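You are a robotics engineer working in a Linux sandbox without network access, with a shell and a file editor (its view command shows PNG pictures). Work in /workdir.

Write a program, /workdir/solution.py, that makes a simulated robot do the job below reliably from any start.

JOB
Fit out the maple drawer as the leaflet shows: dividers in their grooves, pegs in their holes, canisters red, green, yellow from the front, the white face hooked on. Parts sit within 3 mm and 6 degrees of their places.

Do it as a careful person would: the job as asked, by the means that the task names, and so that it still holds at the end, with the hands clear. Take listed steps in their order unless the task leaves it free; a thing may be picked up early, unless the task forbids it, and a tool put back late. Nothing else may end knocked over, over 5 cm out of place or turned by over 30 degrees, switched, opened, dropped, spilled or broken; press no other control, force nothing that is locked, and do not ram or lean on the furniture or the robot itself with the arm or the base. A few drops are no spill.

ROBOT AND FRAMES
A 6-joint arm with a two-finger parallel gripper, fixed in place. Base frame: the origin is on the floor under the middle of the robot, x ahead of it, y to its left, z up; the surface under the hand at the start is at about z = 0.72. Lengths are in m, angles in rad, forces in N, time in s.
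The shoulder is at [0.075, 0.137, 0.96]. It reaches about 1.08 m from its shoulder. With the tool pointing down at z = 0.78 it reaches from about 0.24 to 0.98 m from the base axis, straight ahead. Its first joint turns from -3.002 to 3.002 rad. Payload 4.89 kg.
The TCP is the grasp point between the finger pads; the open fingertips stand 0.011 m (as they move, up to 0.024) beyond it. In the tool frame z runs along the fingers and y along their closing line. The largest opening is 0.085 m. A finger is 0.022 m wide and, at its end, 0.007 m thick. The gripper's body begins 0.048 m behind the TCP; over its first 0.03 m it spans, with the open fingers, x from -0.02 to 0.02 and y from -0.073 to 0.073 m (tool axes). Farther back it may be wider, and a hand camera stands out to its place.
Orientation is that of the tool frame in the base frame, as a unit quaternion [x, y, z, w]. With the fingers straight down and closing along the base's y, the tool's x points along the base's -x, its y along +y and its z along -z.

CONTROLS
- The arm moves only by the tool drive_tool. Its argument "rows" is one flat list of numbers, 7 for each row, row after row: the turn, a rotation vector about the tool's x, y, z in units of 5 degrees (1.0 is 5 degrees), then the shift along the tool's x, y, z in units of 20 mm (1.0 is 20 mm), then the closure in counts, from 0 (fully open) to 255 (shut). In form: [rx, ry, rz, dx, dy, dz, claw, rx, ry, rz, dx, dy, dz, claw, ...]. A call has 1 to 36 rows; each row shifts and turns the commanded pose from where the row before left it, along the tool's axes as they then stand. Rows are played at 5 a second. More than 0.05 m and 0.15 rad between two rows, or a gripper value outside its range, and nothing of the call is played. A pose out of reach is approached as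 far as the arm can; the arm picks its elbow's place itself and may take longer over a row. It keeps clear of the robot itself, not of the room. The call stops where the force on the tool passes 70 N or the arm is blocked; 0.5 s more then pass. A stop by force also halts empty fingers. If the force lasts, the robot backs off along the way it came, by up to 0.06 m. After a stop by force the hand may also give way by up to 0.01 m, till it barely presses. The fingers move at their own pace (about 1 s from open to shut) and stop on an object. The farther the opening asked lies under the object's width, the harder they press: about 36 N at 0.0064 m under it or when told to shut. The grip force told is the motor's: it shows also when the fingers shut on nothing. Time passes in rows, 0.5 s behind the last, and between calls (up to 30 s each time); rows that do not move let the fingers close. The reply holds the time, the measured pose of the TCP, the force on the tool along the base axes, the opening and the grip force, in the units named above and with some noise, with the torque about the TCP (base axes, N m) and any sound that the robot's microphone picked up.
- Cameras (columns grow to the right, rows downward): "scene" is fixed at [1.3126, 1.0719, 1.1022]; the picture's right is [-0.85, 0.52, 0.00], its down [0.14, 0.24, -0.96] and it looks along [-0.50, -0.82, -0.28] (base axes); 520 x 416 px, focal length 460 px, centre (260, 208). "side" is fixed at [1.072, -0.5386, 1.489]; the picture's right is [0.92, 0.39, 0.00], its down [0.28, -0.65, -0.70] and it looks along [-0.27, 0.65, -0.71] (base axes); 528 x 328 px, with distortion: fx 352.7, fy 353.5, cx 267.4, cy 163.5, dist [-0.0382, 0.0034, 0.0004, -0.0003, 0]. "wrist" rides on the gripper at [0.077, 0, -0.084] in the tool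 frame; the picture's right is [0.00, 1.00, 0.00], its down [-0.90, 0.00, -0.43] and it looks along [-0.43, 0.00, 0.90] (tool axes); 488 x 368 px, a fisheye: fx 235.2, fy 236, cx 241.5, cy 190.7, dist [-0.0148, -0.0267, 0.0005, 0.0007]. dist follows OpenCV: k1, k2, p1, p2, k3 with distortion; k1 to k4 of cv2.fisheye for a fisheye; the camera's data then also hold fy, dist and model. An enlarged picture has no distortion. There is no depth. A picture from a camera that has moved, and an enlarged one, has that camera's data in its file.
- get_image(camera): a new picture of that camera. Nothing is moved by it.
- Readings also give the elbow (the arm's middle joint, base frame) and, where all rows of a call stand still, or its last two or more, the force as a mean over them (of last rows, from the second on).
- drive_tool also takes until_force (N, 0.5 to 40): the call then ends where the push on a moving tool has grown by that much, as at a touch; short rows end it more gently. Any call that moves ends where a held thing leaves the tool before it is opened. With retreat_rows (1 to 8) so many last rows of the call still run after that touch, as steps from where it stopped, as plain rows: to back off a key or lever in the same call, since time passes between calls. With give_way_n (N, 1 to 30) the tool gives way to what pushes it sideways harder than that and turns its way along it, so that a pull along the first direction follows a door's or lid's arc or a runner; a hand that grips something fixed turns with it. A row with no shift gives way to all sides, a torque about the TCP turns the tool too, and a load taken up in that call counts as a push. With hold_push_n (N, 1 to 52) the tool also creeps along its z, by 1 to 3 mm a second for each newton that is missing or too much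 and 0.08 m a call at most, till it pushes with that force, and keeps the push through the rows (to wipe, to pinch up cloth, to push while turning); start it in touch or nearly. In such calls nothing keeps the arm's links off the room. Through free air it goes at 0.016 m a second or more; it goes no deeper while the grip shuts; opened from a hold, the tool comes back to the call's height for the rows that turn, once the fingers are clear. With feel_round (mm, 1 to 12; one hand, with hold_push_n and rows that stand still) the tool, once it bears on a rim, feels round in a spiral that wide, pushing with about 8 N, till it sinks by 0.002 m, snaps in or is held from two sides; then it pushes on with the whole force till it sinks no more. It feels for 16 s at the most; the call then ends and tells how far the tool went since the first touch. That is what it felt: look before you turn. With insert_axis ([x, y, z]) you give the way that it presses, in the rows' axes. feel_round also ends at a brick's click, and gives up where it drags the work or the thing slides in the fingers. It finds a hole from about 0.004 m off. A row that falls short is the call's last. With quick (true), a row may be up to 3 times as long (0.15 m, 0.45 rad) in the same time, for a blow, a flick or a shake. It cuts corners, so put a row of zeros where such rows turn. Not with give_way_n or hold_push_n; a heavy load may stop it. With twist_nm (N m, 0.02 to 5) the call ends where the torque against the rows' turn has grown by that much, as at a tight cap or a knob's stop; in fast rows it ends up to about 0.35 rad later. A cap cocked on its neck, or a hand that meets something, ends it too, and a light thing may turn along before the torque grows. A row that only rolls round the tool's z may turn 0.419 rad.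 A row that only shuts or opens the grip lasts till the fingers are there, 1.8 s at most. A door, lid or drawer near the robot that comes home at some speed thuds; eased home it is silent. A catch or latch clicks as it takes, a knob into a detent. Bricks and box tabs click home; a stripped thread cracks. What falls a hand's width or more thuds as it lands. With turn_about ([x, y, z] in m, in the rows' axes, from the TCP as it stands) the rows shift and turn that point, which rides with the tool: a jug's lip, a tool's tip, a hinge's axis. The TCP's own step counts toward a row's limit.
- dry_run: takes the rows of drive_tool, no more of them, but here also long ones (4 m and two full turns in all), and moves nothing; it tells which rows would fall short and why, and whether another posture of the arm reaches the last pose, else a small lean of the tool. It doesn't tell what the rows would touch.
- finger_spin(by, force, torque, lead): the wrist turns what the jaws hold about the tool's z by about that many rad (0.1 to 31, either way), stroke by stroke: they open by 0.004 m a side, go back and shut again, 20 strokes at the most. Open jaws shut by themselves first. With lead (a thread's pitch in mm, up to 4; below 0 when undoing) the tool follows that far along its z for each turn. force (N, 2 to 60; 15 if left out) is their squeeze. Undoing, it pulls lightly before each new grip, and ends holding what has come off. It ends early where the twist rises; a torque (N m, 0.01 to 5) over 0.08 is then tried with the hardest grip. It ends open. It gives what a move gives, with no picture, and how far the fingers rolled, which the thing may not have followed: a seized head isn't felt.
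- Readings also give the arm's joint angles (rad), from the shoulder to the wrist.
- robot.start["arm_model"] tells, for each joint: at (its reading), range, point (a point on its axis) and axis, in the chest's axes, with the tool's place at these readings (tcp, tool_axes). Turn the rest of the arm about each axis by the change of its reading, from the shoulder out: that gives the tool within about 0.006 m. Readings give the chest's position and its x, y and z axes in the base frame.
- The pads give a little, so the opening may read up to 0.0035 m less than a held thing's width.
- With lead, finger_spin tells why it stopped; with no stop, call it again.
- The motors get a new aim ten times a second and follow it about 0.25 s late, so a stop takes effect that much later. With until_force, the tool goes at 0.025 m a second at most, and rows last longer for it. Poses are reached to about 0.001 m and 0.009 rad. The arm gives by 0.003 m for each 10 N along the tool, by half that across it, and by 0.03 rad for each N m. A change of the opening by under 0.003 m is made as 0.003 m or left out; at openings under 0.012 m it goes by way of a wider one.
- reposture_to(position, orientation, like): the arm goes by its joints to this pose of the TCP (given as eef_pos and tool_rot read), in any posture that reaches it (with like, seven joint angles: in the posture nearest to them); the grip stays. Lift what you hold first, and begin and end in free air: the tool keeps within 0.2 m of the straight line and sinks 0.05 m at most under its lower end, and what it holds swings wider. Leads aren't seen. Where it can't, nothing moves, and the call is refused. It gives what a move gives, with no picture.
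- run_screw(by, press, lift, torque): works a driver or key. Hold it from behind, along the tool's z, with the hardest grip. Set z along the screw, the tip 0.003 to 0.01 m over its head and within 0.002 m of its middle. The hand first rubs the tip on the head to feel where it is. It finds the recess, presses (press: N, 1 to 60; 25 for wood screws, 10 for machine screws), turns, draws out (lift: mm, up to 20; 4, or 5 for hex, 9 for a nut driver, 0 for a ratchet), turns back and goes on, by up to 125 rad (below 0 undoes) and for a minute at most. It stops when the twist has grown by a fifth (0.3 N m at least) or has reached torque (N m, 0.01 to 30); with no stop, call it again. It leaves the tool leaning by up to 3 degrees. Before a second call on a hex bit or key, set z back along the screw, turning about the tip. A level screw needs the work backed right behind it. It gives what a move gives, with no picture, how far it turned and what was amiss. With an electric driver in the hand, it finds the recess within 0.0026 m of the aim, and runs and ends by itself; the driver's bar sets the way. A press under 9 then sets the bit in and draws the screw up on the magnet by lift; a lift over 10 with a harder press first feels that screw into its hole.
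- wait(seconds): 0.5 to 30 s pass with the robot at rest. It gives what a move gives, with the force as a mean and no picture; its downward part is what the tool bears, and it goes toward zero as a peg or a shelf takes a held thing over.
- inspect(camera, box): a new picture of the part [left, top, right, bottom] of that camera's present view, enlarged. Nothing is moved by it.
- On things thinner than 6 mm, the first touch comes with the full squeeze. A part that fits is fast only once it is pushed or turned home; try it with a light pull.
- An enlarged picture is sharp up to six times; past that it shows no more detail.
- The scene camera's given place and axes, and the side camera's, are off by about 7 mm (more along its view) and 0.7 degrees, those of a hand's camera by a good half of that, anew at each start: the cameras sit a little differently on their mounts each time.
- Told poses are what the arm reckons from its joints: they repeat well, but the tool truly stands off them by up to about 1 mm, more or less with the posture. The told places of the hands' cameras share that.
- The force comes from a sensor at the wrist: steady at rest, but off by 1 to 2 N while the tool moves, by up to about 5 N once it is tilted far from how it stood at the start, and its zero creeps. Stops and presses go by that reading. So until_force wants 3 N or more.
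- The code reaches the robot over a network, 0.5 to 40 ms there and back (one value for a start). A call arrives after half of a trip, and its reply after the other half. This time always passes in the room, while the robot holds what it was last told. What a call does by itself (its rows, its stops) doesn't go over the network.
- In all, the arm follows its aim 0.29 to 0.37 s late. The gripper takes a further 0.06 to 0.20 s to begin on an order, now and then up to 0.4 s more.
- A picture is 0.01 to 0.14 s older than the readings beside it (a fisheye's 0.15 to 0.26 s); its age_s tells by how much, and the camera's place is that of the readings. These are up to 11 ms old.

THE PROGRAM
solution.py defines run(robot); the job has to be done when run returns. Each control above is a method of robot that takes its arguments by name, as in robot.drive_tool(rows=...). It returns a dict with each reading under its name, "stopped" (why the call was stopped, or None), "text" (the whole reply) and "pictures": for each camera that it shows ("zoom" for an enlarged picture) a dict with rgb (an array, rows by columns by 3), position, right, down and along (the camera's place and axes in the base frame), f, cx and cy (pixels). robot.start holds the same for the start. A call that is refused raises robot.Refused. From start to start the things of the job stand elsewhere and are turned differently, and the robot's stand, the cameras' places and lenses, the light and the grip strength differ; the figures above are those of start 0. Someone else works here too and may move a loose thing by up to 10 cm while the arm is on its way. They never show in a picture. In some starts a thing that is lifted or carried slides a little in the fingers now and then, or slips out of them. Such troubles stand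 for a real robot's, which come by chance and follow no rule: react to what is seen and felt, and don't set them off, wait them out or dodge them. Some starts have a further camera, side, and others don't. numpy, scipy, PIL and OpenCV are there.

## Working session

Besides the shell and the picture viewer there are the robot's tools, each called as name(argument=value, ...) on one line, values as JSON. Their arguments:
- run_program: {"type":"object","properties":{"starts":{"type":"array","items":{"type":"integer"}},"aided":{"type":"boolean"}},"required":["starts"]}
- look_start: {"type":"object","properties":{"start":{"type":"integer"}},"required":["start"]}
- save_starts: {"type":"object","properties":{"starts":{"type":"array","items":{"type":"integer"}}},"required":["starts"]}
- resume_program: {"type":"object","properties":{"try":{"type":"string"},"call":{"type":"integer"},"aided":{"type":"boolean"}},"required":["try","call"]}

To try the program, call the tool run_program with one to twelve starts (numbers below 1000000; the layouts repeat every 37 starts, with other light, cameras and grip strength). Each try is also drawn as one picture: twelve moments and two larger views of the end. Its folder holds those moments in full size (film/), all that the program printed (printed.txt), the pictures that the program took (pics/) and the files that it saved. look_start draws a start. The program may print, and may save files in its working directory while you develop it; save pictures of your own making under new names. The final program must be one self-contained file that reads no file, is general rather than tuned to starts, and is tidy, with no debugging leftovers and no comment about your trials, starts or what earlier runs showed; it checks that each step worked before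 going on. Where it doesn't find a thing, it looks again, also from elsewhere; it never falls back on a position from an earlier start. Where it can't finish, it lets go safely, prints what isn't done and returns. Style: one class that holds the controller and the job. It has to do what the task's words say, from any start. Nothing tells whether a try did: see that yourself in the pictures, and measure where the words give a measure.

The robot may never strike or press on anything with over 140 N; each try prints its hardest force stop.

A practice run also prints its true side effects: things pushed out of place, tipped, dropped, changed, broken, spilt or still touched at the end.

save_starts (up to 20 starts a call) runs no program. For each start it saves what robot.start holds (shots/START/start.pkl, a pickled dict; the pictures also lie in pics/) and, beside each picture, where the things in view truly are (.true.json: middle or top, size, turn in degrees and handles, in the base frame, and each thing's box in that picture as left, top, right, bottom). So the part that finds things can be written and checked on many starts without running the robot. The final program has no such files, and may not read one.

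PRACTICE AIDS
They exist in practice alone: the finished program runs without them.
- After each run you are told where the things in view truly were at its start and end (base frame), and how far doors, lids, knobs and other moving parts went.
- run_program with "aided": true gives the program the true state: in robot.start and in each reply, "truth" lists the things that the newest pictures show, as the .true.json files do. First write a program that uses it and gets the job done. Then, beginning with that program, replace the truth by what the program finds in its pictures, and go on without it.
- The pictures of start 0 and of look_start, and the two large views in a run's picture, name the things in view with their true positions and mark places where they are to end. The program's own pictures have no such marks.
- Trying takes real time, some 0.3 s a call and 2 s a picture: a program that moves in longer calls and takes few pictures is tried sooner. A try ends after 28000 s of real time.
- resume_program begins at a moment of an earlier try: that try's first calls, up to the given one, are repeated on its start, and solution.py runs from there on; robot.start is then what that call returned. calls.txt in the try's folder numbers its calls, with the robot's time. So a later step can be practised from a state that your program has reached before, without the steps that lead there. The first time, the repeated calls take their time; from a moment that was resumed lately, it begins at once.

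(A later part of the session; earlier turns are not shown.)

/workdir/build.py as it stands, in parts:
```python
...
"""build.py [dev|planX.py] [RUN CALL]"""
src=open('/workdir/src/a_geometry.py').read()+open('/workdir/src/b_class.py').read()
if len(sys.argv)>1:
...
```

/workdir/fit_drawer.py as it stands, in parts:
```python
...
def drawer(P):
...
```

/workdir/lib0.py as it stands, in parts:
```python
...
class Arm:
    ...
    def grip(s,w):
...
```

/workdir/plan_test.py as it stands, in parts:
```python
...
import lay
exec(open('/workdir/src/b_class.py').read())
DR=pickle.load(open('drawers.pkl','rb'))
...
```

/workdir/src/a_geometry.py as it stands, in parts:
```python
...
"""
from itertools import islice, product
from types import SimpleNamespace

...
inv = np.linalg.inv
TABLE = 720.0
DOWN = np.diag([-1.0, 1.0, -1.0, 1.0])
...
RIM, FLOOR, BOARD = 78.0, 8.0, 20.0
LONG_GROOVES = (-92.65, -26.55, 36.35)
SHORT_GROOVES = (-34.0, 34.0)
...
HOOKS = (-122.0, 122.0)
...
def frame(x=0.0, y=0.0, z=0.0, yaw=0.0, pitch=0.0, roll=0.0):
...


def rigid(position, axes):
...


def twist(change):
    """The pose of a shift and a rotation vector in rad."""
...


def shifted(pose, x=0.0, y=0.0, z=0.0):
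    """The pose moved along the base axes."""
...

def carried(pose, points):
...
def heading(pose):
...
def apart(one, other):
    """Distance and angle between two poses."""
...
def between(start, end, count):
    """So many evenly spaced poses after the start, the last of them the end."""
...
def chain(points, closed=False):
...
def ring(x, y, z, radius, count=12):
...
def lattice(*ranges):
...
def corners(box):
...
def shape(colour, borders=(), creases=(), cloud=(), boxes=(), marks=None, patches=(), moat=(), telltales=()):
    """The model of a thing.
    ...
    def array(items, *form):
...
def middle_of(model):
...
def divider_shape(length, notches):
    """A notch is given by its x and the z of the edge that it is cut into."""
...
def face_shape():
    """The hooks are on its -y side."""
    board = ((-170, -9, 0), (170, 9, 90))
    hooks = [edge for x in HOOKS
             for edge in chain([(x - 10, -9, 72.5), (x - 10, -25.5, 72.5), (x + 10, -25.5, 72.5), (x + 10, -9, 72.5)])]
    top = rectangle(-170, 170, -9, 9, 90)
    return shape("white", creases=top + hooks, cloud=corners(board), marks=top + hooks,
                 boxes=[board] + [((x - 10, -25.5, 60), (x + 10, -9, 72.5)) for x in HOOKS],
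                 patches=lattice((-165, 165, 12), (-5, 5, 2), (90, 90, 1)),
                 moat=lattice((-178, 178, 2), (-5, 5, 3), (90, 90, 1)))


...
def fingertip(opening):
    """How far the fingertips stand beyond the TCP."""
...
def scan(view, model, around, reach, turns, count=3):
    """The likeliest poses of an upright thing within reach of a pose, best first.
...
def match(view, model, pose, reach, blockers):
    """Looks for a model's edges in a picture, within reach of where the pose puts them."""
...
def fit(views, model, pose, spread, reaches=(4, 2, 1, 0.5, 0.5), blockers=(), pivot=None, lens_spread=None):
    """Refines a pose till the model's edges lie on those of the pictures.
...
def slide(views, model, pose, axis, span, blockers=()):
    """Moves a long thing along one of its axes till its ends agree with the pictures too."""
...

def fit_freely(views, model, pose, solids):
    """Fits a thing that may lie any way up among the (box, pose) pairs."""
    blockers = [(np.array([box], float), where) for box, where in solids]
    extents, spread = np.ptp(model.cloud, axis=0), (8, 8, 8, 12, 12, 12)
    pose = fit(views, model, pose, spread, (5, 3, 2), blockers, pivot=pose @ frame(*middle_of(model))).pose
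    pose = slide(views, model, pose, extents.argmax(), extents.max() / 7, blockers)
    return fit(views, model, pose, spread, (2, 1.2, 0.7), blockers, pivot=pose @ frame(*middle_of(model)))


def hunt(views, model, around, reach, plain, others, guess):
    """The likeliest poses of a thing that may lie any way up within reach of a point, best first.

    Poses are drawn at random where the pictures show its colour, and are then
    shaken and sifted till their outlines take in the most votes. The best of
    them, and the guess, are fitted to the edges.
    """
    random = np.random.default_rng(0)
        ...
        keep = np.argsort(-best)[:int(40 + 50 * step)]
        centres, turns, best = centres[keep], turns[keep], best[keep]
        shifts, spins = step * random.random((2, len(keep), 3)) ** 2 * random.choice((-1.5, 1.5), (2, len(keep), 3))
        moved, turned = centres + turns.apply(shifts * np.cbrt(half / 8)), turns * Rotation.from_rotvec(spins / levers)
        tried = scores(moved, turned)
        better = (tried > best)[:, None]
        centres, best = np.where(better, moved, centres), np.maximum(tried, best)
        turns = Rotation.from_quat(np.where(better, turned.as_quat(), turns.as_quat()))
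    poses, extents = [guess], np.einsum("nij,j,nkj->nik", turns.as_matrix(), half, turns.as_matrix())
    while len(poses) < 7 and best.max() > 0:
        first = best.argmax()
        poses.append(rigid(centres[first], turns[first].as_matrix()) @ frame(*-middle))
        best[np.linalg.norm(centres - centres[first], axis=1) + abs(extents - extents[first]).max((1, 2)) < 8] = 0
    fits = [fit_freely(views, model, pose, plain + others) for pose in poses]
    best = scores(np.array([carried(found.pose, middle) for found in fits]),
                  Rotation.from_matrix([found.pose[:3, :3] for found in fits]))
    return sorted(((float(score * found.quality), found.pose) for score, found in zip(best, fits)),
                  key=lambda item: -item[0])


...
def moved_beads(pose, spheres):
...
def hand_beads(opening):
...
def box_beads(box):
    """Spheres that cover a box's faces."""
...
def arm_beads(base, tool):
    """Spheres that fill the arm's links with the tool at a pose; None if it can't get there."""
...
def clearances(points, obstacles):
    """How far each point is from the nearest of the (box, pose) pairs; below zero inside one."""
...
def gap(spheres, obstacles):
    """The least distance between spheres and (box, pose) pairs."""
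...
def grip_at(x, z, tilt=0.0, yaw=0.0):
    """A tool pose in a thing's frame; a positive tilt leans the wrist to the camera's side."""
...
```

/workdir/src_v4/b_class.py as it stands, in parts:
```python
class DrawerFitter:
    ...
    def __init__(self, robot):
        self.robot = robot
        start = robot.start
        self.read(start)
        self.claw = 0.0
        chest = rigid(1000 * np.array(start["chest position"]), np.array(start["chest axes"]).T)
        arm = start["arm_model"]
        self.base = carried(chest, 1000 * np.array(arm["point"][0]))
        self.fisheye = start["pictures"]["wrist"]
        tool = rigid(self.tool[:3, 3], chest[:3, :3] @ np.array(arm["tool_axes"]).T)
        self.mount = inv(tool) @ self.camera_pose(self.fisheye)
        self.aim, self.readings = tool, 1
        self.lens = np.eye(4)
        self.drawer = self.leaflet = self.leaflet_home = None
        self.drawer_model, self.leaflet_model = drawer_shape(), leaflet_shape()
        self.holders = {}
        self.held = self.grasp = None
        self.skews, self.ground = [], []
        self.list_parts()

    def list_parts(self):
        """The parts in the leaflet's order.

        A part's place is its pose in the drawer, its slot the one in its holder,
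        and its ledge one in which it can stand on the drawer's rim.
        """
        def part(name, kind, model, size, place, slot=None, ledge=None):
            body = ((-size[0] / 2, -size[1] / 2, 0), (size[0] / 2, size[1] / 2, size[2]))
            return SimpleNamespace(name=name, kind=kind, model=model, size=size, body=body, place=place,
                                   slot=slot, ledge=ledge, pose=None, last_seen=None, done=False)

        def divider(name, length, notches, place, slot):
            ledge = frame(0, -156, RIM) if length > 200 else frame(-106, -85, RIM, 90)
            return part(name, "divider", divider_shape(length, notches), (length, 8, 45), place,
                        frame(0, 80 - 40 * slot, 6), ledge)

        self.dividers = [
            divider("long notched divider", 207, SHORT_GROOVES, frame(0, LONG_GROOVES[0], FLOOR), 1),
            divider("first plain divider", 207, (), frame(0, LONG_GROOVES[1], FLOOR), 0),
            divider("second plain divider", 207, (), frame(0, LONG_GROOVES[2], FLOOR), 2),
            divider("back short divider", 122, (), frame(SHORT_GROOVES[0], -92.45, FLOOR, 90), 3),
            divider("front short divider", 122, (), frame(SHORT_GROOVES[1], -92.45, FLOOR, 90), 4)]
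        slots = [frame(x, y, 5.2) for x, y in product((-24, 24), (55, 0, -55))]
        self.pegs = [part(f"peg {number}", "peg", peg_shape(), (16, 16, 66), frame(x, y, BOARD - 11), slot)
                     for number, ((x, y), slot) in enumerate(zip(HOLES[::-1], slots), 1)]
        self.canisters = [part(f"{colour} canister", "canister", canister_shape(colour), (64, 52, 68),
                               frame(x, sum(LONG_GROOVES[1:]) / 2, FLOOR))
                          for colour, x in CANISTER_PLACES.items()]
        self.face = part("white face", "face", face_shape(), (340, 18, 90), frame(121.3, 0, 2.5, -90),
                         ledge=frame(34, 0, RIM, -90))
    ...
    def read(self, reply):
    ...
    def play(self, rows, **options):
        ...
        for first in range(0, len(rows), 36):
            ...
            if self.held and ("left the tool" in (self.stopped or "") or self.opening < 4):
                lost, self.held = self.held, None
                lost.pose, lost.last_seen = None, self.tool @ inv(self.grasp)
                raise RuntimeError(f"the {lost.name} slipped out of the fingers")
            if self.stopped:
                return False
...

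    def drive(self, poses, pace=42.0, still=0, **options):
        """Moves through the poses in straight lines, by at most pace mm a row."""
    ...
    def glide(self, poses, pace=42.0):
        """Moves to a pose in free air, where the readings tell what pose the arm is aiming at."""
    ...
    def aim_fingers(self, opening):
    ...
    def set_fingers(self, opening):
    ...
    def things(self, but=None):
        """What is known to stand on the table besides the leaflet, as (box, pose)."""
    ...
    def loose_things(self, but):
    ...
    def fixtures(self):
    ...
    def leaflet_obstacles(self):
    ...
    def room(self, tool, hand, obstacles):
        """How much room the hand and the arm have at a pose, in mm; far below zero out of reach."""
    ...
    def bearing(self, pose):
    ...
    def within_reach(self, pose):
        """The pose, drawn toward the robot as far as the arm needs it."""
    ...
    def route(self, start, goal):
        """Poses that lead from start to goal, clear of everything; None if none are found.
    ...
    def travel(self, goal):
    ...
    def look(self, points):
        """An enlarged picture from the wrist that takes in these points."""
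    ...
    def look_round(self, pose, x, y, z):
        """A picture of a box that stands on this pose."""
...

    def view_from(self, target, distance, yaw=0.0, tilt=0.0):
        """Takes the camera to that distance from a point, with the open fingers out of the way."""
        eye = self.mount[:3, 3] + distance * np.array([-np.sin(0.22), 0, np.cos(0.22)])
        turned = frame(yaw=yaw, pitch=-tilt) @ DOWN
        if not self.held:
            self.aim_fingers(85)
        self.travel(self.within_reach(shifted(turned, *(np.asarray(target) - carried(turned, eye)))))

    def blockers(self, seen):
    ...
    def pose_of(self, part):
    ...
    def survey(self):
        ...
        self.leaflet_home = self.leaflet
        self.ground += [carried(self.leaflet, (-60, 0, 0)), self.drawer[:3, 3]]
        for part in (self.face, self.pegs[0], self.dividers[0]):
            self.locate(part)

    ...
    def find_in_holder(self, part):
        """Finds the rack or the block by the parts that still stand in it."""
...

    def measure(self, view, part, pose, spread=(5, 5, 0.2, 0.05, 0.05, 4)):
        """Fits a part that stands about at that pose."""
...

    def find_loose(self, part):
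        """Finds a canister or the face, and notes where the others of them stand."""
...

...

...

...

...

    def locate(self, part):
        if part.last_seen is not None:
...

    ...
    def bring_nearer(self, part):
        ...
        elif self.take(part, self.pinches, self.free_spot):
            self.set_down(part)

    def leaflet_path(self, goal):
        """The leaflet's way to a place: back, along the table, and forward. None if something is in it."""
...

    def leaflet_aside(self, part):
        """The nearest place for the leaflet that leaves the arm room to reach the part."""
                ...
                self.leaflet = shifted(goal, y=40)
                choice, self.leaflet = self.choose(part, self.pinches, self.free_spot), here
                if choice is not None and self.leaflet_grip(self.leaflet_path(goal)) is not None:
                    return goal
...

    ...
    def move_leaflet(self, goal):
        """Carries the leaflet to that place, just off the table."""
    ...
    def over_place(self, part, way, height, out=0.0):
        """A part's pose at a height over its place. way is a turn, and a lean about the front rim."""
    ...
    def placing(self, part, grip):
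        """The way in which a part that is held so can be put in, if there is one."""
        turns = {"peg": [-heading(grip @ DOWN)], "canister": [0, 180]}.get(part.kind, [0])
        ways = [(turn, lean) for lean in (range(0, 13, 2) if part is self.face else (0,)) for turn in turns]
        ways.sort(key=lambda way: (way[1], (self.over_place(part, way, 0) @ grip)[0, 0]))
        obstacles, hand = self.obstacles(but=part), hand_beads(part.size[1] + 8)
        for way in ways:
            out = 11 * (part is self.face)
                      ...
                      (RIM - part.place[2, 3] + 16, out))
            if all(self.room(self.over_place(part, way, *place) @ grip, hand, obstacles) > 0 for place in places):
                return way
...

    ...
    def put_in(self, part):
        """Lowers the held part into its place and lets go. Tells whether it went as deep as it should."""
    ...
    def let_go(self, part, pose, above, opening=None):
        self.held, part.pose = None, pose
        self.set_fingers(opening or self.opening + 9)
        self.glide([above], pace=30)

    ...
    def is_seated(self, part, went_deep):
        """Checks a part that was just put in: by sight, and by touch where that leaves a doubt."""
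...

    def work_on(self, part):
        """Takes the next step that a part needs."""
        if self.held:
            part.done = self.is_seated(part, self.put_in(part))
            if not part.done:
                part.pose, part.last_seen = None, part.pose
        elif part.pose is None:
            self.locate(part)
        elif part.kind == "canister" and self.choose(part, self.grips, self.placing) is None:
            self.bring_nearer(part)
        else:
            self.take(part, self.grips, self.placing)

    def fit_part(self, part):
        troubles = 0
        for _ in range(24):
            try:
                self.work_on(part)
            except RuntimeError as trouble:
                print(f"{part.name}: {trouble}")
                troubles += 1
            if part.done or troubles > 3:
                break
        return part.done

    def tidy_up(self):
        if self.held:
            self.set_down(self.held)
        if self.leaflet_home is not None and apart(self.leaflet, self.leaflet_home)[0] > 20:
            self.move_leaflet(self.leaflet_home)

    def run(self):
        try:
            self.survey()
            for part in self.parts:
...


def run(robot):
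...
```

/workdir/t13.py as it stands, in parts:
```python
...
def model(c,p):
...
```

View /workdir/view/a.png

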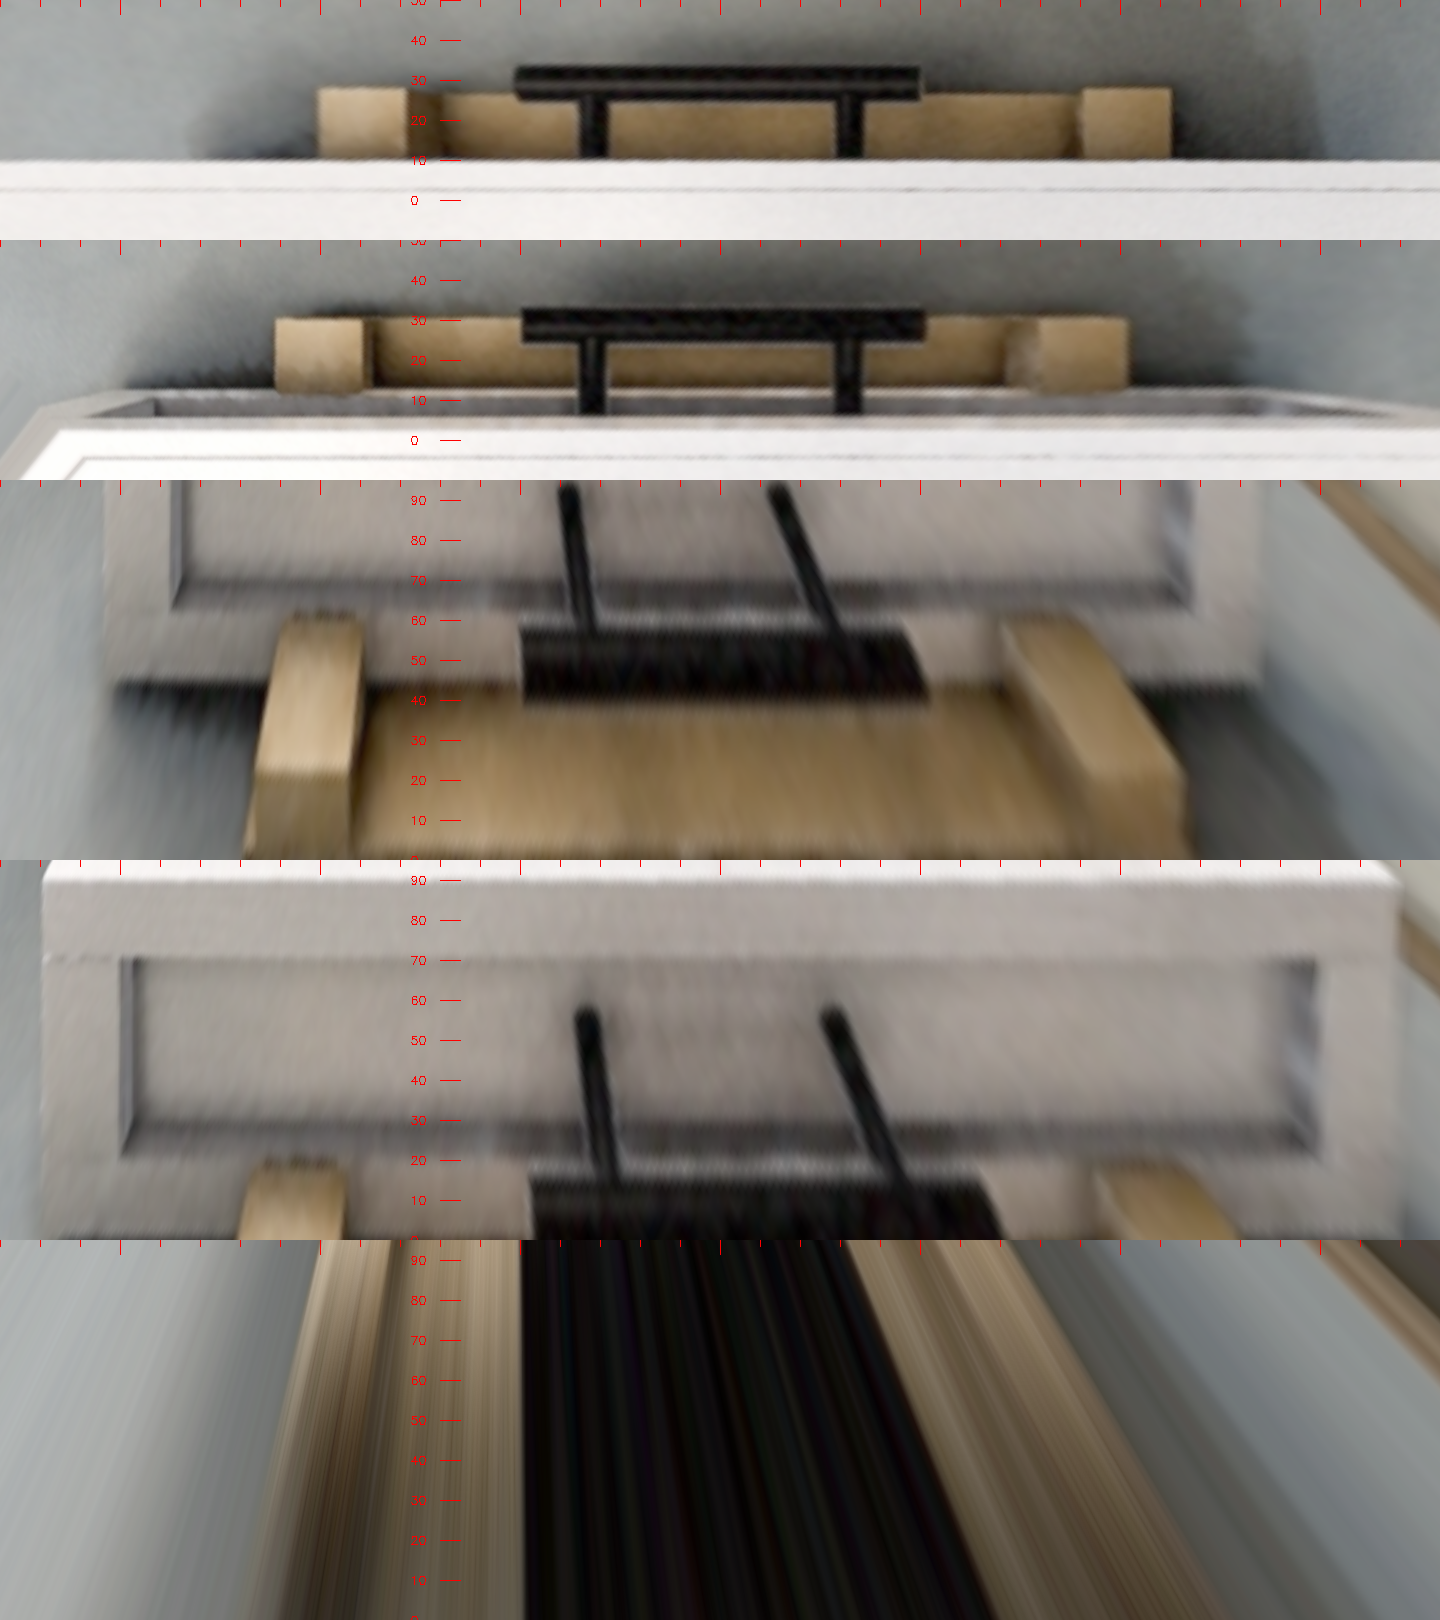

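```bash
cd /workdir && python3 - <<'E'
s=open('src/a_geometry.py').read()
def rep(a,b,n=1):
    global s
    assert s.count(a)==n,(a,s.count(a)); s=s.replace(a,b)
rep('''    """The hooks are on its -y side."""
''','''    """The hooks are on its -y side and the handle is on the other."""
''')
rep('''    return shape("white", creases=top + hooks, cloud=corners(board), marks=top + hooks,
                 boxes=[board] + [((x - 10, -25.5, 60), (x + 10, -9, 72.5)) for x in HOOKS],
''','''    bar = [((-50, y, z), (50, y, z)) for y, z, _ in ring(29.5, 45, 0, 4, 4)]
    tabs = [edge for x in HOOKS
            for edge in chain([(x - 10, -25.5, 72.5), (x - 10, -25.5, 60), (x + 10, -25.5, 60), (x + 10, -25.5, 72.5)])]
    fittings = [((x - 10, -25.5, 60), (x + 10, -9, 72.5)) for x in HOOKS] + [((-50, 25.5, 41), (50, 33.5, 49))]
    fittings += [((x - 3, 9, 42), (x + 3, 26, 48)) for x in (-32, 32)]
    return shape("white", creases=top + hooks, cloud=corners(board), marks=top + hooks,
                 boxes=[board] + fittings, telltales=hooks + tabs + bar,
''')
rep('''def fit_freely(views, model, pose, solids):
    """Fits a thing that may lie any way up among the (box, pose) pairs."""
    blockers = [(np.array([box], float), where) for box, where in solids]
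    extents, spread = np.ptp(model.cloud, axis=0), (8, 8, 8, 12, 12, 12)
    pose = fit(views, model, pose, spread, (5, 3, 2), blockers, pivot=pose @ frame(*middle_of(model))).pose
    pose = slide(views, model, pose, extents.argmax(), extents.max() / 7, blockers)
    return fit(views, model, pose, spread, (2, 1.2, 0.7), blockers, pivot=pose @ frame(*middle_of(model)))


def hunt(views, model, around, reach, plain, others, guess):
    """The likeliest poses of a thing that may lie any way up within reach of a point, best first.

    Poses are drawn at random where the pictures show its colour, and are then
    shaken and sifted till their outlines take in the most votes. The best of
    them, and the guess, are fitted to the edges.
    """''','''def as_blockers(solids):
    return [(np.array([box], float), where) for box, where in solids]


def fit_freely(views, model, pose, blockers):
    """Fits a thing that may lie any way up."""
    extents, spread = np.ptp(model.cloud, axis=0), (8, 8, 8, 12, 12, 12)
    reaches = (12, 8, 5, 3, 2) if extents.max() > 250 else (5, 3, 2)
    pose = fit(views, model, pose, spread, reaches, blockers, pivot=pose @ frame(*middle_of(model))).pose
    pose = slide(views, model, pose, extents.argmax(), extents.max() / 7, blockers)
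    return fit(views, model, pose, spread, (2, 1.2, 0.7), blockers, pivot=pose @ frame(*middle_of(model)))


def right_way_up(views, model, pose, blockers):
    """Of the poses that give a thing about the same outline, the fit that shows its telltales."""
    centre, extents = frame(*middle_of(model)), np.ptp(model.cloud, axis=0)
    signs = shape(model.colour, creases=model.telltales, boxes=model.boxes)
    flips = [rigid((0, 0, 0), axes) for axes in Rotation.create_group("O").as_matrix()
             if abs(abs(axes) @ extents - extents).max() < 5]

    def support(found):
        seen = [hits for view in views if (hits := match(view, signs, found.pose, 1.0, blockers)) is not None]
        shown = sum(((hits.trust - 0.4) * hits.share).sum() for hits in seen)
        return shown / (sum(hits.share.sum() for hits in seen) + 10) + found.quality + 0.04 * found.pose[2, 2]

    return max((fit(views, model, pose @ centre @ flip @ inv(centre), (3,) * 6, (2, 1.2, 0.7), blockers, pose @ centre)
                for flip in flips), key=support)


def hunt(views, model, around, reach, plain, others, guesses):
    """The likeliest poses of a thing that may lie any way up within reach of a point, best first.

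    Poses are drawn at random where the pictures show its colour, and are then
    shaken and sifted till their outlines take in the most votes. The best of
    them, and the guesses, are fitted to the edges.
    """''')
rep('''    poses, extents = [guess], np''','''    poses, extents = [], np''')
rep('''    while len(poses) < 7 and''','''    while len(poses) < 6 and''')
rep('''    fits = [fit_freely(views, model, pose, plain + others) for pose in poses]''','''    fits = [fit_freely(views, model, pose, as_blockers(plain + others)) for pose in poses + guesses]''')
s+='''

def hold(cost, grasp, opening, askew=np.eye(4)):
    """A way to take a part: the tool comes to grip in its frame, and has it at grasp once the fingers have squared it."""
    return SimpleNamespace(cost=cost, grip=askew @ grasp, grasp=grasp, opening=opening)


def slant(tool):
    """How far a tool is from pointing straight down."""
    return float(np.degrees(np.arccos(np.clip(-tool[2, 2], -1, 1))))


def hover_over(tool):
    """From where the fingers go to a grip: back, and up as far as that keeps them either side of the part."""
    return tool @ frame(16 * tool[2, 0], 0, 16 * tool[2, 2] - 30)
'''
rep('''from itertools import islice, product
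''','''from functools import partial
from itertools import islice, product
''')
open('src/a_geometry.py','w').write(s)

s=open('src/b_class.py').read()
rep('''        self.held = self.grasp = None
''','''        self.held = self.grasp = self.rest = None
''')
rep('''        and its ledge one in which it can stand on the drawer's rim.
        """
        def part(name, kind, model, size, place, slot=None, ledge=None):
            body = ((-size[0] / 2, -size[1] / 2, 0), (size[0] / 2, size[1] / 2, size[2]))
            return SimpleNamespace(name=name, kind=kind, model=model, size=size, body=body, place=place,
                                   slot=slot, ledge=ledge, pose=None, last_seen=None, done=False)

        def divider(name, length, notches, place, slot):
            ledge = frame(0, -156, RIM) if length > 200 else frame(-106, -85, RIM, 90)
            return part(name, "divider", divider_shape(length, notches), (length, 8, 45), place,
                        frame(0, 80 - 40 * slot, 6), ledge)

        self.dividers = [
            divider("long notched divider", 207, SHORT_GROOVES, frame(0, LONG_GROOVES[0], FLOOR), 1),
            divider("first plain divider", 207, (), frame(0, LONG_GROOVES[1], FLOOR), 0),
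            divider("second plain divider", 207, (), frame(0, LONG_GROOVES[2], FLOOR), 2),
            divider("back short divider", 122, (), frame(SHORT_GROOVES[0], -92.45, FLOOR, 90), 3),
            divider("front short divider", 122, (), frame(SHORT_GROOVES[1], -92.45, FLOOR, 90), 4)]
''','''        and its ledge one in which it can stand on the drawer's rim. Its twins are
        the turns that leave it the same, and its trail the poses it was last known in.
        """
        def part(name, kind, model, size, place, slot=None, ledge=None):
            body = ((-size[0] / 2, -size[1] / 2, 0), (size[0] / 2, size[1] / 2, size[2]))
            twins = [frame(yaw=yaw) for yaw in range(0, 360, {"peg": 30, "face": 360}.get(kind, 180))]
            if not len(model.telltales):
                twins += [twin @ frame(z=size[2], roll=180) for twin in twins]
            return SimpleNamespace(name=name, kind=kind, model=model, size=size, body=body, twins=twins, place=place,
                                   slot=slot, ledge=ledge, pose=None, trail=[], done=False)

        def divider(name, length, notches, place, slot):
            ledge = frame(0, -156, RIM) if length > 200 else frame(-106, -85, RIM, 90)
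            return part(name, "divider", divider_shape(length, notches), (length, 8, 45), place,
                        frame(0, 80 - 40 * slot, 6), ledge)

        notches = [(x, 45) for x in SHORT_GROOVES]
        self.dividers = [
            divider("long notched divider", 207, notches, frame(0, LONG_GROOVES[0], FLOOR), 1),
            divider("first plain divider", 207, [], frame(0, LONG_GROOVES[1], FLOOR), 0),
            divider("second plain divider", 207, [], frame(0, LONG_GROOVES[2], FLOOR), 2),
            divider("back short divider", 122, [(0, 0)], frame(SHORT_GROOVES[0], -92.45, FLOOR, 90), 3),
            divider("front short divider", 122, [(0, 0)], frame(SHORT_GROOVES[1], -92.45, FLOOR, 90), 4)]
''')
rep('''                lost, self.held = self.held, None
                lost.pose, lost.last_seen = None, self.tool @ inv(self.grasp)
                raise RuntimeError(f"the {lost.name} slipped out of the fingers")
''','''                part = self.held
                part.trail.append(self.pose_of(part))
                self.held = part.pose = None
                raise RuntimeError(f"the {part.name} slipped out of the fingers")
''')
rep('''    def view_from(self, target, distance, yaw=0.0, tilt=0.0):
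        """Takes the camera to that distance from a point, with the open fingers out of the way."""
        eye = self.mount[:3, 3] + distance * np.array([-np.sin(0.22), 0, np.cos(0.22)])
        turned = frame(yaw=yaw, pitch=-tilt) @ DOWN
        if not self.held:
            self.aim_fingers(85)
        self.travel(self.within_reach(shifted(turned, *(np.asarray(target) - carried(turned, eye)))))
''','''    def look_at(self, part, pose, margin):
        return self.look(carried(pose, corners(np.add(part.body, [[-margin], [margin]]))))

    def viewpoint(self, target, distance, yaw, tilt):
        """The tool's pose that has the camera at that distance from a point, and the fingers out of the way."""
        eye = self.mount[:3, 3] + distance * np.array([-np.sin(0.22), 0, np.cos(0.22)])
        turned = frame(yaw=yaw, pitch=-tilt) @ DOWN
        return shifted(turned, *(np.asarray(target) - carried(turned, eye)))

    def view_from(self, target, distance, yaw=0.0, tilt=0.0):
        if not self.held:
            self.aim_fingers(85)
        self.travel(self.within_reach(self.viewpoint(target, distance, yaw, tilt)))

    def views_round(self, target, distance, look):
        """The pictures that look takes from the left of a point, from above it, from before it and from its right."""
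        self.aim_fingers(85)
        hand, obstacles = self.hand(), self.obstacles()
        pivot, views = frame(*target, yaw=self.bearing(frame(*target))), []
        for yaw, tilt in ((65, 14), (-10, -16), (-10, 14), (-85, 14)):
            poses = (pivot @ frame(pitch=-lean) @ self.viewpoint((0, 0, 0), distance + back, yaw, tilt)
                     for back in (0, 50, 120) for lean in (0, -6, 6, -12, 12, -18, 18, 24, 30))
            paths = (self.route(self.aim, pose) for pose in poses if self.room(pose, hand, obstacles) > 25)
            path = next(filter(None, islice(paths, 4)), None)
            if path:
                self.glide(path)
                views.append(look())
        if len(views) < 2:
            raise RuntimeError("the camera can't be brought there")
        return views
''')
rep('''        self.ground += [carried(self.leaflet, (-60, 0, 0)), self.drawer[:3, 3]]
''','''        self.ground += [carried(self.leaflet, (-60, 0, 0)), *carried(self.drawer, corners(self.DRAWER_BOXES[1]))]
''')
a=s.index('    def measure(self, view'); b=s.index('    def find_loose')
s=s[:a]+'''    def measure(self, view, part, pose):
        """Fits a part that stands or lies about at that pose."""
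        blockers, pivot = self.blockers(part), frame(*carried(pose, middle_of(part.model)))
        spread = (5, 5, 0.2, 0.05, 0.05, 0 if part.kind == "peg" and abs(pose[2, 2]) > 0.99 else 4)
        if part.kind in ("divider", "face"):
            pose = fit([view], part.model, pose, spread, (3, 1.5), blockers, pivot).pose
            pose = slide([view], part.model, pose, 0, 20, blockers)
        return fit([view], part.model, pose, spread, (3, 2, 1, 0.5), blockers, pivot)

'''+s[b:]
a=s.index('    def locate(self, part):'); b=s.index('    def leaflet_path')
s=s[:a]+'''    def surroundings(self, part, wide=False):
        """What lies round a part that has strayed: plain surfaces, and things that may have its colour."""
        low, high = np.min(self.ground, 0)[:2] - 30, np.max(self.ground, 0)[:2] + 30
        table = self.TABLE_BOX if wide else ((*low, -100), (*high, 0))
        return self.fixtures() + [(table, frame(z=TABLE))], self.loose_things(part) + self.leaflet_obstacles()

    def find_strayed(self, part):
        """Finds a part that fell, moved or didn't go in, however it lies."""
        self.drive([self.within_reach(shifted(self.aim, z=max(TABLE + 170 - self.aim[2, 3], 0)))])
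        last, before = part.trail[-1][:2, 3], part.trail[-2:][0][:2, 3]
        back = (before - last) * min(1, 60 / (np.linalg.norm(before - last) + 1))
        home = carried(self.drawer, (0, np.sign(carried(inv(self.drawer), (*before, 0))[1]) * 330, 0))[:2]
        seen = []
        for wide, middle in product((False, True), (last + back, before, self.drawer[:2, 3], home)):
            if all(wide != other or np.linalg.norm(middle - place) > 90 for other, place in seen):
                seen.append((wide, middle))
                reach, around = 240 if wide else 170, frame(*middle, TABLE)
                views = self.views_round((*middle, TABLE + 30), reach + 130, lambda: self.look_round(around, reach, reach, 70))
                guesses = part.trail[-2:] + [self.drawer @ part.place]
                found = hunt(views, part.model, middle, reach + 30, *self.surroundings(part, wide), guesses)
                if found[0][0] > 0.02 and self.study(part, found[0][1]):
                    return
        raise RuntimeError(f"the {part.name} was not found")

    def study(self, part, pose):
        """Looks from close by at what may be a part. Tells whether it is, and notes how it lies."""
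        middle, (plain, others) = carried(pose, middle_of(part.model)), self.surroundings(part, wide=True)
        part.pose = pose
        try:
            views = self.views_round(middle, 170 + 0.4 * max(part.size), lambda: self.look_at(part, pose, 35))
        finally:
            part.pose = None
        score, pose = hunt(views, part.model, middle, 30, plain, others, [pose])[0]
        found = right_way_up(views, part.model, pose, as_blockers(plain + others))
        if score < 0.05 or found.quality < 0.4:
            return False
        part.pose, part.slot = found.pose, None
        if part.kind == "peg":
            part.pose = part.pose @ frame(yaw=np.degrees(np.arctan2(part.pose[2, 1], part.pose[2, 0])))
        part.done = self.is_in_place(part)
        return True

    def is_in_place(self, part):
        offsets = [inv(self.drawer @ part.place) @ part.pose @ twin for twin in part.twins]
        return any(np.linalg.norm(offset[:3, 3]) < 2 and offset[2, 2] > 0.998 and abs(heading(offset)) <= 15
                   and (part.kind == "peg" or abs(heading(offset)) < 4) for offset in offsets)

    def lose(self, part):
        """Forgets where a part is, keeping that as a clue."""
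        part.trail.append(part.pose)
        part.pose = None

    def locate(self, part):
        if len(part.trail) < 2:
            try:
                return self.find_loose(part) if part.slot is None else self.find_in_holder(part)
            except RuntimeError:
                if not part.trail:
                    raise
        return self.find_strayed(part)

    # ------------------------------------------------------- taking them up

    def grips(self, part, pose):
        """Ways to hold a part for putting it in."""
        top = part.size[2]
        if part.kind == "peg":
            return [hold(2 * rise, grip_at(0, top - 3 + rise), opening) for rise in (0, 7, 13) for opening in (32, 24)]
        if part.kind == "canister":
            return [hold(abs(tilt), grip_at(-12 * np.sin(np.radians(tilt)), top + 0.5 + abs(tilt) / 5, tilt), 72)
                    for tilt in (0, 10, -10, 20, -20, 30, -30)]
        if part is self.face:
            return [hold(tilt, grip_at(-12 * np.sin(np.radians(tilt)), top + tilt / 5, tilt), 40) for tilt in (0, 5, 10)]
        offsets = (-22,) if part.size[0] < 200 else (0, -14) if len(part.model.telltales) else (0, -15, -30)
        found = [hold(tilt + (2 * rise - x) / 8,
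                      grip_at(x - 12 * np.sin(np.radians(tilt)), top - 4 + rise + tilt / 4, tilt), 20)
                 for x, tilt, rise in product(offsets, (0, 5, 10, 15), (0, 5, 10, 14, 17))]
        if abs(pose[2, 1]) > 0.8:
            # Lying flat with its top edge free, it is taken from above the level and tips up as the fingers shut.
            found += [hold(30 + lean / 2 - x / 8, grip_at(x, top + 7.5), 12 + 2 * (top - pivot) * np.sin(np.radians(lean)),
                           frame(z=pivot, roll=-lean * np.sign(pose[2, 1])) @ frame(z=-pivot))
                      for x, lean, pivot in product(offsets, (10, 20, 28, 35), (16.5, 8, 0))]
        return found

    def pinches(self, part, pose):
        """Ways to get hold of a canister that stands too far off to be gripped for putting it in."""
        away = self.bearing(pose) - heading(pose)
        return [hold(abs(askew) + inset + turn / 9, grip_at(-inset, part.size[2] - 9, tilt, side) @ frame(yaw=turn),
                     85, frame(yaw=askew))
                for side, askew in product((0, 90), (0, 12, -12, 24, -24))
                if np.cos(np.radians(side + askew - away)) > 0.5
                for tilt, inset, turn in product((15, 25, 35, 43, 50), (0, 8, 15), (0, 180))]

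    def holds(self, part, pose, rest):
        """Any ways to get hold of a part, however it lies, in which it can be left at rest on the table."""
        middle, half = middle_of(part.model), np.ptp(part.model.cloud, axis=0) / 2
        core = half - {"peg": 6, "canister": 5}.get(part.kind, 1)
        pad = np.array(lattice((-10, 10, 11), (0, 0, 1), (-36, 0, 19)))
        around = [(box, inv(pose) @ where) for box, where in self.obstacles(but=part)
                  if clearances(carried(pose, [middle]), [(box, where)])[0] < 260]
        if not self.needs_ledge(part, rest):
            around.append((self.TABLE_BOX, inv(rest)))
        own = [(box, frame()) for box in (part.body, *part.model.boxes)]
        sides = [frame(yaw=yaw) for yaw in (0, 90, 180, 270)] + [frame(roll=90), frame(roll=-90)]
        for side, pitch in product(sides, range(0, 360, 15)):
            turned = frame(*middle) @ side @ frame(pitch=pitch)
            slants, (across, width, deep) = (slant(pose @ turned), slant(rest @ turned)), half @ abs(turned[:3, :3])
            if max(slants) > 68 or width > 35:
                continue
            for share, spare in product((0, 0.2, -0.2, 0.45, -0.45, 0.7, -0.7), (14, 7)):
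                wide, shut, tip = hand_beads(2 * width + spare), hand_beads(2 * width), fingertip(2 * width)
                for_depth = turned @ frame(share * across, 0, -tip)
                depth = min(deep, 20)
                while depth > -deep:
                    grasp = for_depth @ frame(z=depth)
                    lack = 2.1 - min(gap(moved_beads(grasp, np.r_[wide, shut]), around), gap(moved_beads(grasp, wide), own))
                    if lack <= 0:
                        touch = carried(grasp, pad + (0, 0, tip)) - middle
                        touch = touch[(abs(touch) <= core).all(1)]
                        if len(touch) >= 8:
                            cost = max(slants) / 4 + 300 / len(touch) + np.linalg.norm(touch.mean(0)) / 4 - spare / 2
                            yield hold(cost, grasp, 2 * width + spare)
                        break
                    depth -= lack + 0.3

    def choose(self, part, grips, goal):
        """The cheapest of the grips that leaves room where the part is taken, and for which there is a goal."""
        options, obstacles, body, best = [], self.obstacles(but=part), box_beads(part.body), None
        for pose in (part.pose @ twin for twin in part.twins):
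            for option in grips(part, pose):
                tool = pose @ option.grip
                roll = abs((heading(tool @ DOWN) - self.bearing(tool) + 190) % 360 - 180)
                option.pose, option.cost = pose, option.cost + slant(tool) / 3 + (roll / 55) ** 3
                options += [option] * (slant(tool) < 72)
        sunk = min(gap(moved_beads(part.pose, body), obstacles), 0) - 2
        for option in sorted(options, key=lambda option: option.cost):
            if best and option.cost > best.cost:
                break
            hand, tool = hand_beads(option.opening), option.pose @ option.grip
            poses = [tool, shifted(tool, z=16), *between(tool, hover_over(tool), 3)]
            if (any(self.room(pose, hand, obstacles) < 2 for pose in poses)
                    or gap(moved_beads(tool @ inv(option.grasp), body), obstacles) < sunk):
                continue
            option.cost += max(0, 35 - gap(arm_beads(self.base, tool), self.leaflet_obstacles())) / 2
            if (best is None or option.cost < best.cost) and goal(part, option.grasp) is not None:
                best = option
        return best

    def check_place(self, part):
        """Looks at a part from close by. Tells how far off it was thought to be, or None if it isn't there."""
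        before, upright = part.pose, part.pose[2, 2] > 0.99
        if upright:
            view = self.look_round(before, part.size[0] / 2 + 14, part.size[1] / 2 + 14, part.size[2])
            guesses = [scan(view, part.model, before, 12, 0 if part.kind == "peg" else 6, count=1)[0][1], before]
        else:
            view, guesses = self.look_at(part, before, 14), [before]
        found = max((self.measure(view, part, pose) for pose in guesses), key=lambda item: item.quality)
        if found.quality < (0.3 if len(part.trail) > 1 else 0.5):
            self.lose(part)
            return None
        part.pose = found.pose
        distance, angle = apart(before, part.pose)
        return max(distance, 1.5 * angle)

    def take(self, part, choice, rest=None):
        """Looks at a part from just above it and takes it, if it is where it was thought to be.

        rest is the pose on the table that it is meant for, if it isn't meant for its place.
        """
        part.pose = choice.pose
        self.aim_fingers(choice.opening)
        self.travel(hover_over(part.pose @ choice.grip))
        offset = self.check_place(part)
        if offset is None or offset > 6:
            return
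        skew = frame(y=-np.median(self.skews or [0]))
        tool = part.pose @ choice.grip @ skew
        above = hover_over(tool)
        self.drive([above] + between(above, tool, 3)[:1])
        reached = self.drive([tool], pace=5, until_force=5)
        if not reached and apart(self.tool, tool)[0] < 3:
            reached = self.drive([self.aim @ frame(z=-1.5)], still=2)
        x, _, z = (inv(tool) @ self.tool)[:3, 3]
        width, widest = (abs(grip[:3, 1]) @ part.size for grip in (choice.grasp, choice.grip))
        if reached:
            self.set_fingers(0)
        if not reached or not width - 3.5 < self.opening < (widest if part.kind == "canister" else width) + 1.5:
            self.set_fingers(choice.opening)
            self.drive([above])
            self.lose(part)
            return
        self.grasp = (choice.grasp if self.opening < width + 3 else choice.grip) @ skew @ frame(x, 0, z)
        self.held, self.rest, part.slot = part, rest, None
        part.trail.append(part.pose)
        lift = 20 if part.kind == "canister" else 35
        self.glide([shifted(self.aim, z=16), self.within_reach(shifted(self.aim, z=lift))], pace=22)

    # ------------------------------------- what lies badly or is out of reach

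    def rests(self, part):
        """Poses on the table that bring a part nearer to standing upright, the best first."""
        def lying(**turn):
            pose = frame(**turn) @ frame(z=-part.size[2] / 2)
            return shifted(pose, z=-carried(pose, corners(part.body))[:, 2].min())

        if part.pose[2, 2] > 0.95:
            return [frame()]
        if part.ledge is not None:
            return [frame(), lying(roll=90), lying(roll=130)]
        return [frame(), lying(pitch=90), lying(roll=90)]

    @staticmethod
    def needs_ledge(part, rest):
        """A board that lies flat can be taken by its top edge only where that juts out."""
        return part.ledge is not None and abs(rest[2, 1]) > 0.99

    def table_spots(self, part, here, grasp, rest):
        """Poses on the bare table, the nearest first."""
        around = self.things(but=part) + self.leaflet_obstacles()
        (x0, y0, _), (x1, y1, _) = np.min(self.ground, 0), np.max(self.ground, 0)
        points = np.array(lattice((x0, x1 - 60, 24), (y0, y1, 48), (TABLE + 10, TABLE + 10, 1)))
        radii = np.hypot(*(points - self.base)[:, :2].T)
        points = points[(radii > 430) & (radii < 885) & (clearances(points, around) > 45)]
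        body = box_beads(np.add(part.body, ((-20, -28, 0), (20, 28, 0))))
        points = sorted(points, key=lambda point: np.hypot(*(point - here[:3, 3])[:2]))
        for turns, stride in (((0,), 1), ((45, -45, 90, -90, 135, -135), 5)):
            for x, y, _ in points[::stride]:
                swing = self.bearing(frame(x, y)) - self.bearing(here)
                for turn in (0, *np.add(turns, swing)):
                    spot = frame(x, y, TABLE, heading(here @ grasp) - heading(rest @ grasp) + turn) @ rest
                    if gap(moved_beads(spot, body), around) > 0:
                        yield spot

    def spots(self, part, here, grasp, rest):
        """Poses in which a part that is held so can be left at rest and taken again, the nearest first."""
        if self.needs_ledge(part, rest):
            found = [self.drawer @ frame(yaw=yaw) @ frame(x, -156, RIM) @ rest for yaw in (0, 180) for x in (0, -30, 30)]
        else:
            found = self.table_spots(part, here, grasp, rest)
        obstacles, hand = self.obstacles(but=part), hand_beads(self.release_width(part, grasp))
        lean = twist(np.r_[0, 0, part.size[2], 0.6 * np.cross((0, 0, 1), rest[2, :3])])
        for spot in found:
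            if (all(self.room(tool, hand, obstacles[:-1]) > 4 for tool in (spot @ grasp, hover_over(spot @ grasp)))
                    and any(self.room(spot @ lean @ grip_at(0, 0, yaw=yaw), hand_beads(85), obstacles[:-1]) > 10
                            for yaw in (0, 180))):
                yield spot

    @staticmethod
    def release_width(part, grasp):
        return min(abs(grasp[:3, 1]) @ part.size + (33 if part.kind == "canister" else 16), 85)

    def free_spot(self, part, grasp, rest):
        return next(self.spots(part, part.pose, grasp, rest), None)

    def set_down(self, part, rest):
        """Leaves the held part at rest, or else back where it was taken."""
        spots = self.spots(part, self.pose_of(part), self.grasp, rest)
        for spot in [*islice(spots, 0, 60, 1 if self.needs_ledge(part, rest) else 3), part.pose]:
            path = self.route(self.aim, shifted(spot @ self.grasp, z=20))
            if path:
                self.glide(path)
                self.drive([shifted(spot @ self.grasp, z=-3)], pace=3, until_force=4)
                self.let_go(part, spot, hover_over(self.aim), self.release_width(part, self.grasp))
                if abs(spot[2, :3]).max() < 0.99:
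                    self.lose(part)
                return
        raise RuntimeError(f"there is no place to leave the {part.name}")

    def rearrange(self, part):
        """Takes up a part that can't be gripped for putting it in, to leave it where it is handier.

        The leaflet is moved aside first if the arm can't reach over it.
        """
        standing = part.kind == "canister" and part.pose[2, 2] > 0.99
        ways = [(self.pinches, frame())] * standing
        if len(part.trail) > 1 or not standing:
            ways += [(partial(self.holds, rest=rest), rest) for rest in self.rests(part)]
        for grips, rest in ways:
            choice = self.choose(part, grips, partial(self.free_spot, rest=rest))
            if choice is not None:
                return self.take(part, choice, rest)
        if not standing:
            raise RuntimeError(f"there is no room to grip the {part.name}")
        return self.move_leaflet(self.leaflet_aside(part))

'''+s[b:]
rep('''                choice, self.leaflet = self.choose(part, self.pinches, self.free_spot), here
''','''                choice, self.leaflet = self.choose(part, self.pinches, partial(self.free_spot, rest=frame())), here
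''')
rep('''        turns = {"peg": [-heading(grip @ DOWN)], "canister": [0, 180]}.get(part.kind, [0])
        ways = [(turn, lean) for lean in (range(0, 13, 2) if part is self.face else (0,)) for turn in turns]
        ways.sort(key=lambda way: (way[1], (self.over_place(part, way, 0) @ grip)[0, 0]))
        obstacles, hand = self.obstacles(but=part), hand_beads(part.size[1] + 8)
''','''        turns = {"peg": (0, 90, -90), "canister": (0, 180)}.get(part.kind, (0,))
        ways = [(turn, lean) for lean in (range(0, 13, 2) if part is self.face else (0,)) for turn in turns]
        ways.sort(key=lambda way: (way[1], (self.over_place(part, way, 0) @ grip)[0, 0]))
        obstacles, hand = self.obstacles(but=part), hand_beads(part.size[1] + 8)
        needed = -2 if self.held else 0
''')
rep('''hand, obstacles) > 0 for place in places):''','''hand, obstacles) > needed for place in places):''')
rep('''        self.set_down(part)
        raise RuntimeError(f"the {part.name} did not go in")
''','''        self.rest = frame()
        raise RuntimeError(f"the {part.name} did not go in")
''')
rep('''        self.held, part.pose = None, pose
        self.set_fingers(opening''','''        self.held, part.pose = None, pose
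        part.trail.append(pose)
        self.set_fingers(opening''')
a=s.index('    def work_on(self, part):'); b=s.index('    def run(self):')
s=s[:a]+'''    def work_on(self, part):
        """Takes the next step that a part needs."""
        if self.held and self.rest is not None:
            self.set_down(part, self.rest)
        elif self.held:
            part.done = self.is_seated(part, self.put_in(part))
            if not part.done:
                self.lose(part)
        elif part.pose is None:
            self.locate(part)
        elif (choice := self.choose(part, self.grips, self.placing)) is not None:
            self.take(part, choice)
        else:
            self.rearrange(part)

    def fit_part(self, part):
        troubles = 0
        for _ in range(40):
            try:
                self.work_on(part)
            except RuntimeError as trouble:
                print(f"{part.name}: {trouble}")
                troubles += 1
            if part.done or troubles > 6:
                break
        return part.done

    def tidy_up(self):
        if self.held:
            self.set_down(self.held, frame() if self.rest is None else self.rest)
        if self.leaflet_home is not None and apart(self.leaflet, self.leaflet_home)[0] > 20:
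            self.move_leaflet(self.leaflet_home)

'''+s[b:]
open('src/b_class.py','w').write(s)
E
grep -n "last_seen\|hover_over\|bare_spots" src/b_class.py | head -30; grep -n "tips = grip_at" -A4 src/b_class.py
```

```text
631:            poses = [tool, shifted(tool, z=16), *between(tool, hover_over(tool), 3)]
663:        self.travel(hover_over(part.pose @ choice.grip))
669:        above = hover_over(tool)
734:            if (all(self.room(tool, hand, obstacles[:-1]) > 4 for tool in (spot @ grasp, hover_over(spot @ grasp)))
754:                self.let_go(part, spot, hover_over(self.aim), self.release_width(part, self.grasp))
994:        tips = grip_at(top[0], top[2] - 3)
995-        way = self.placing(part, tips)
996-        if way is None:
997-            raise RuntimeError(f"the {part.name} can't be felt")
998-        touch = rigid(carried(self.drawer @ part.place, top), (self.over_place(part, way, 0) @ tips)[:3, :3])
```

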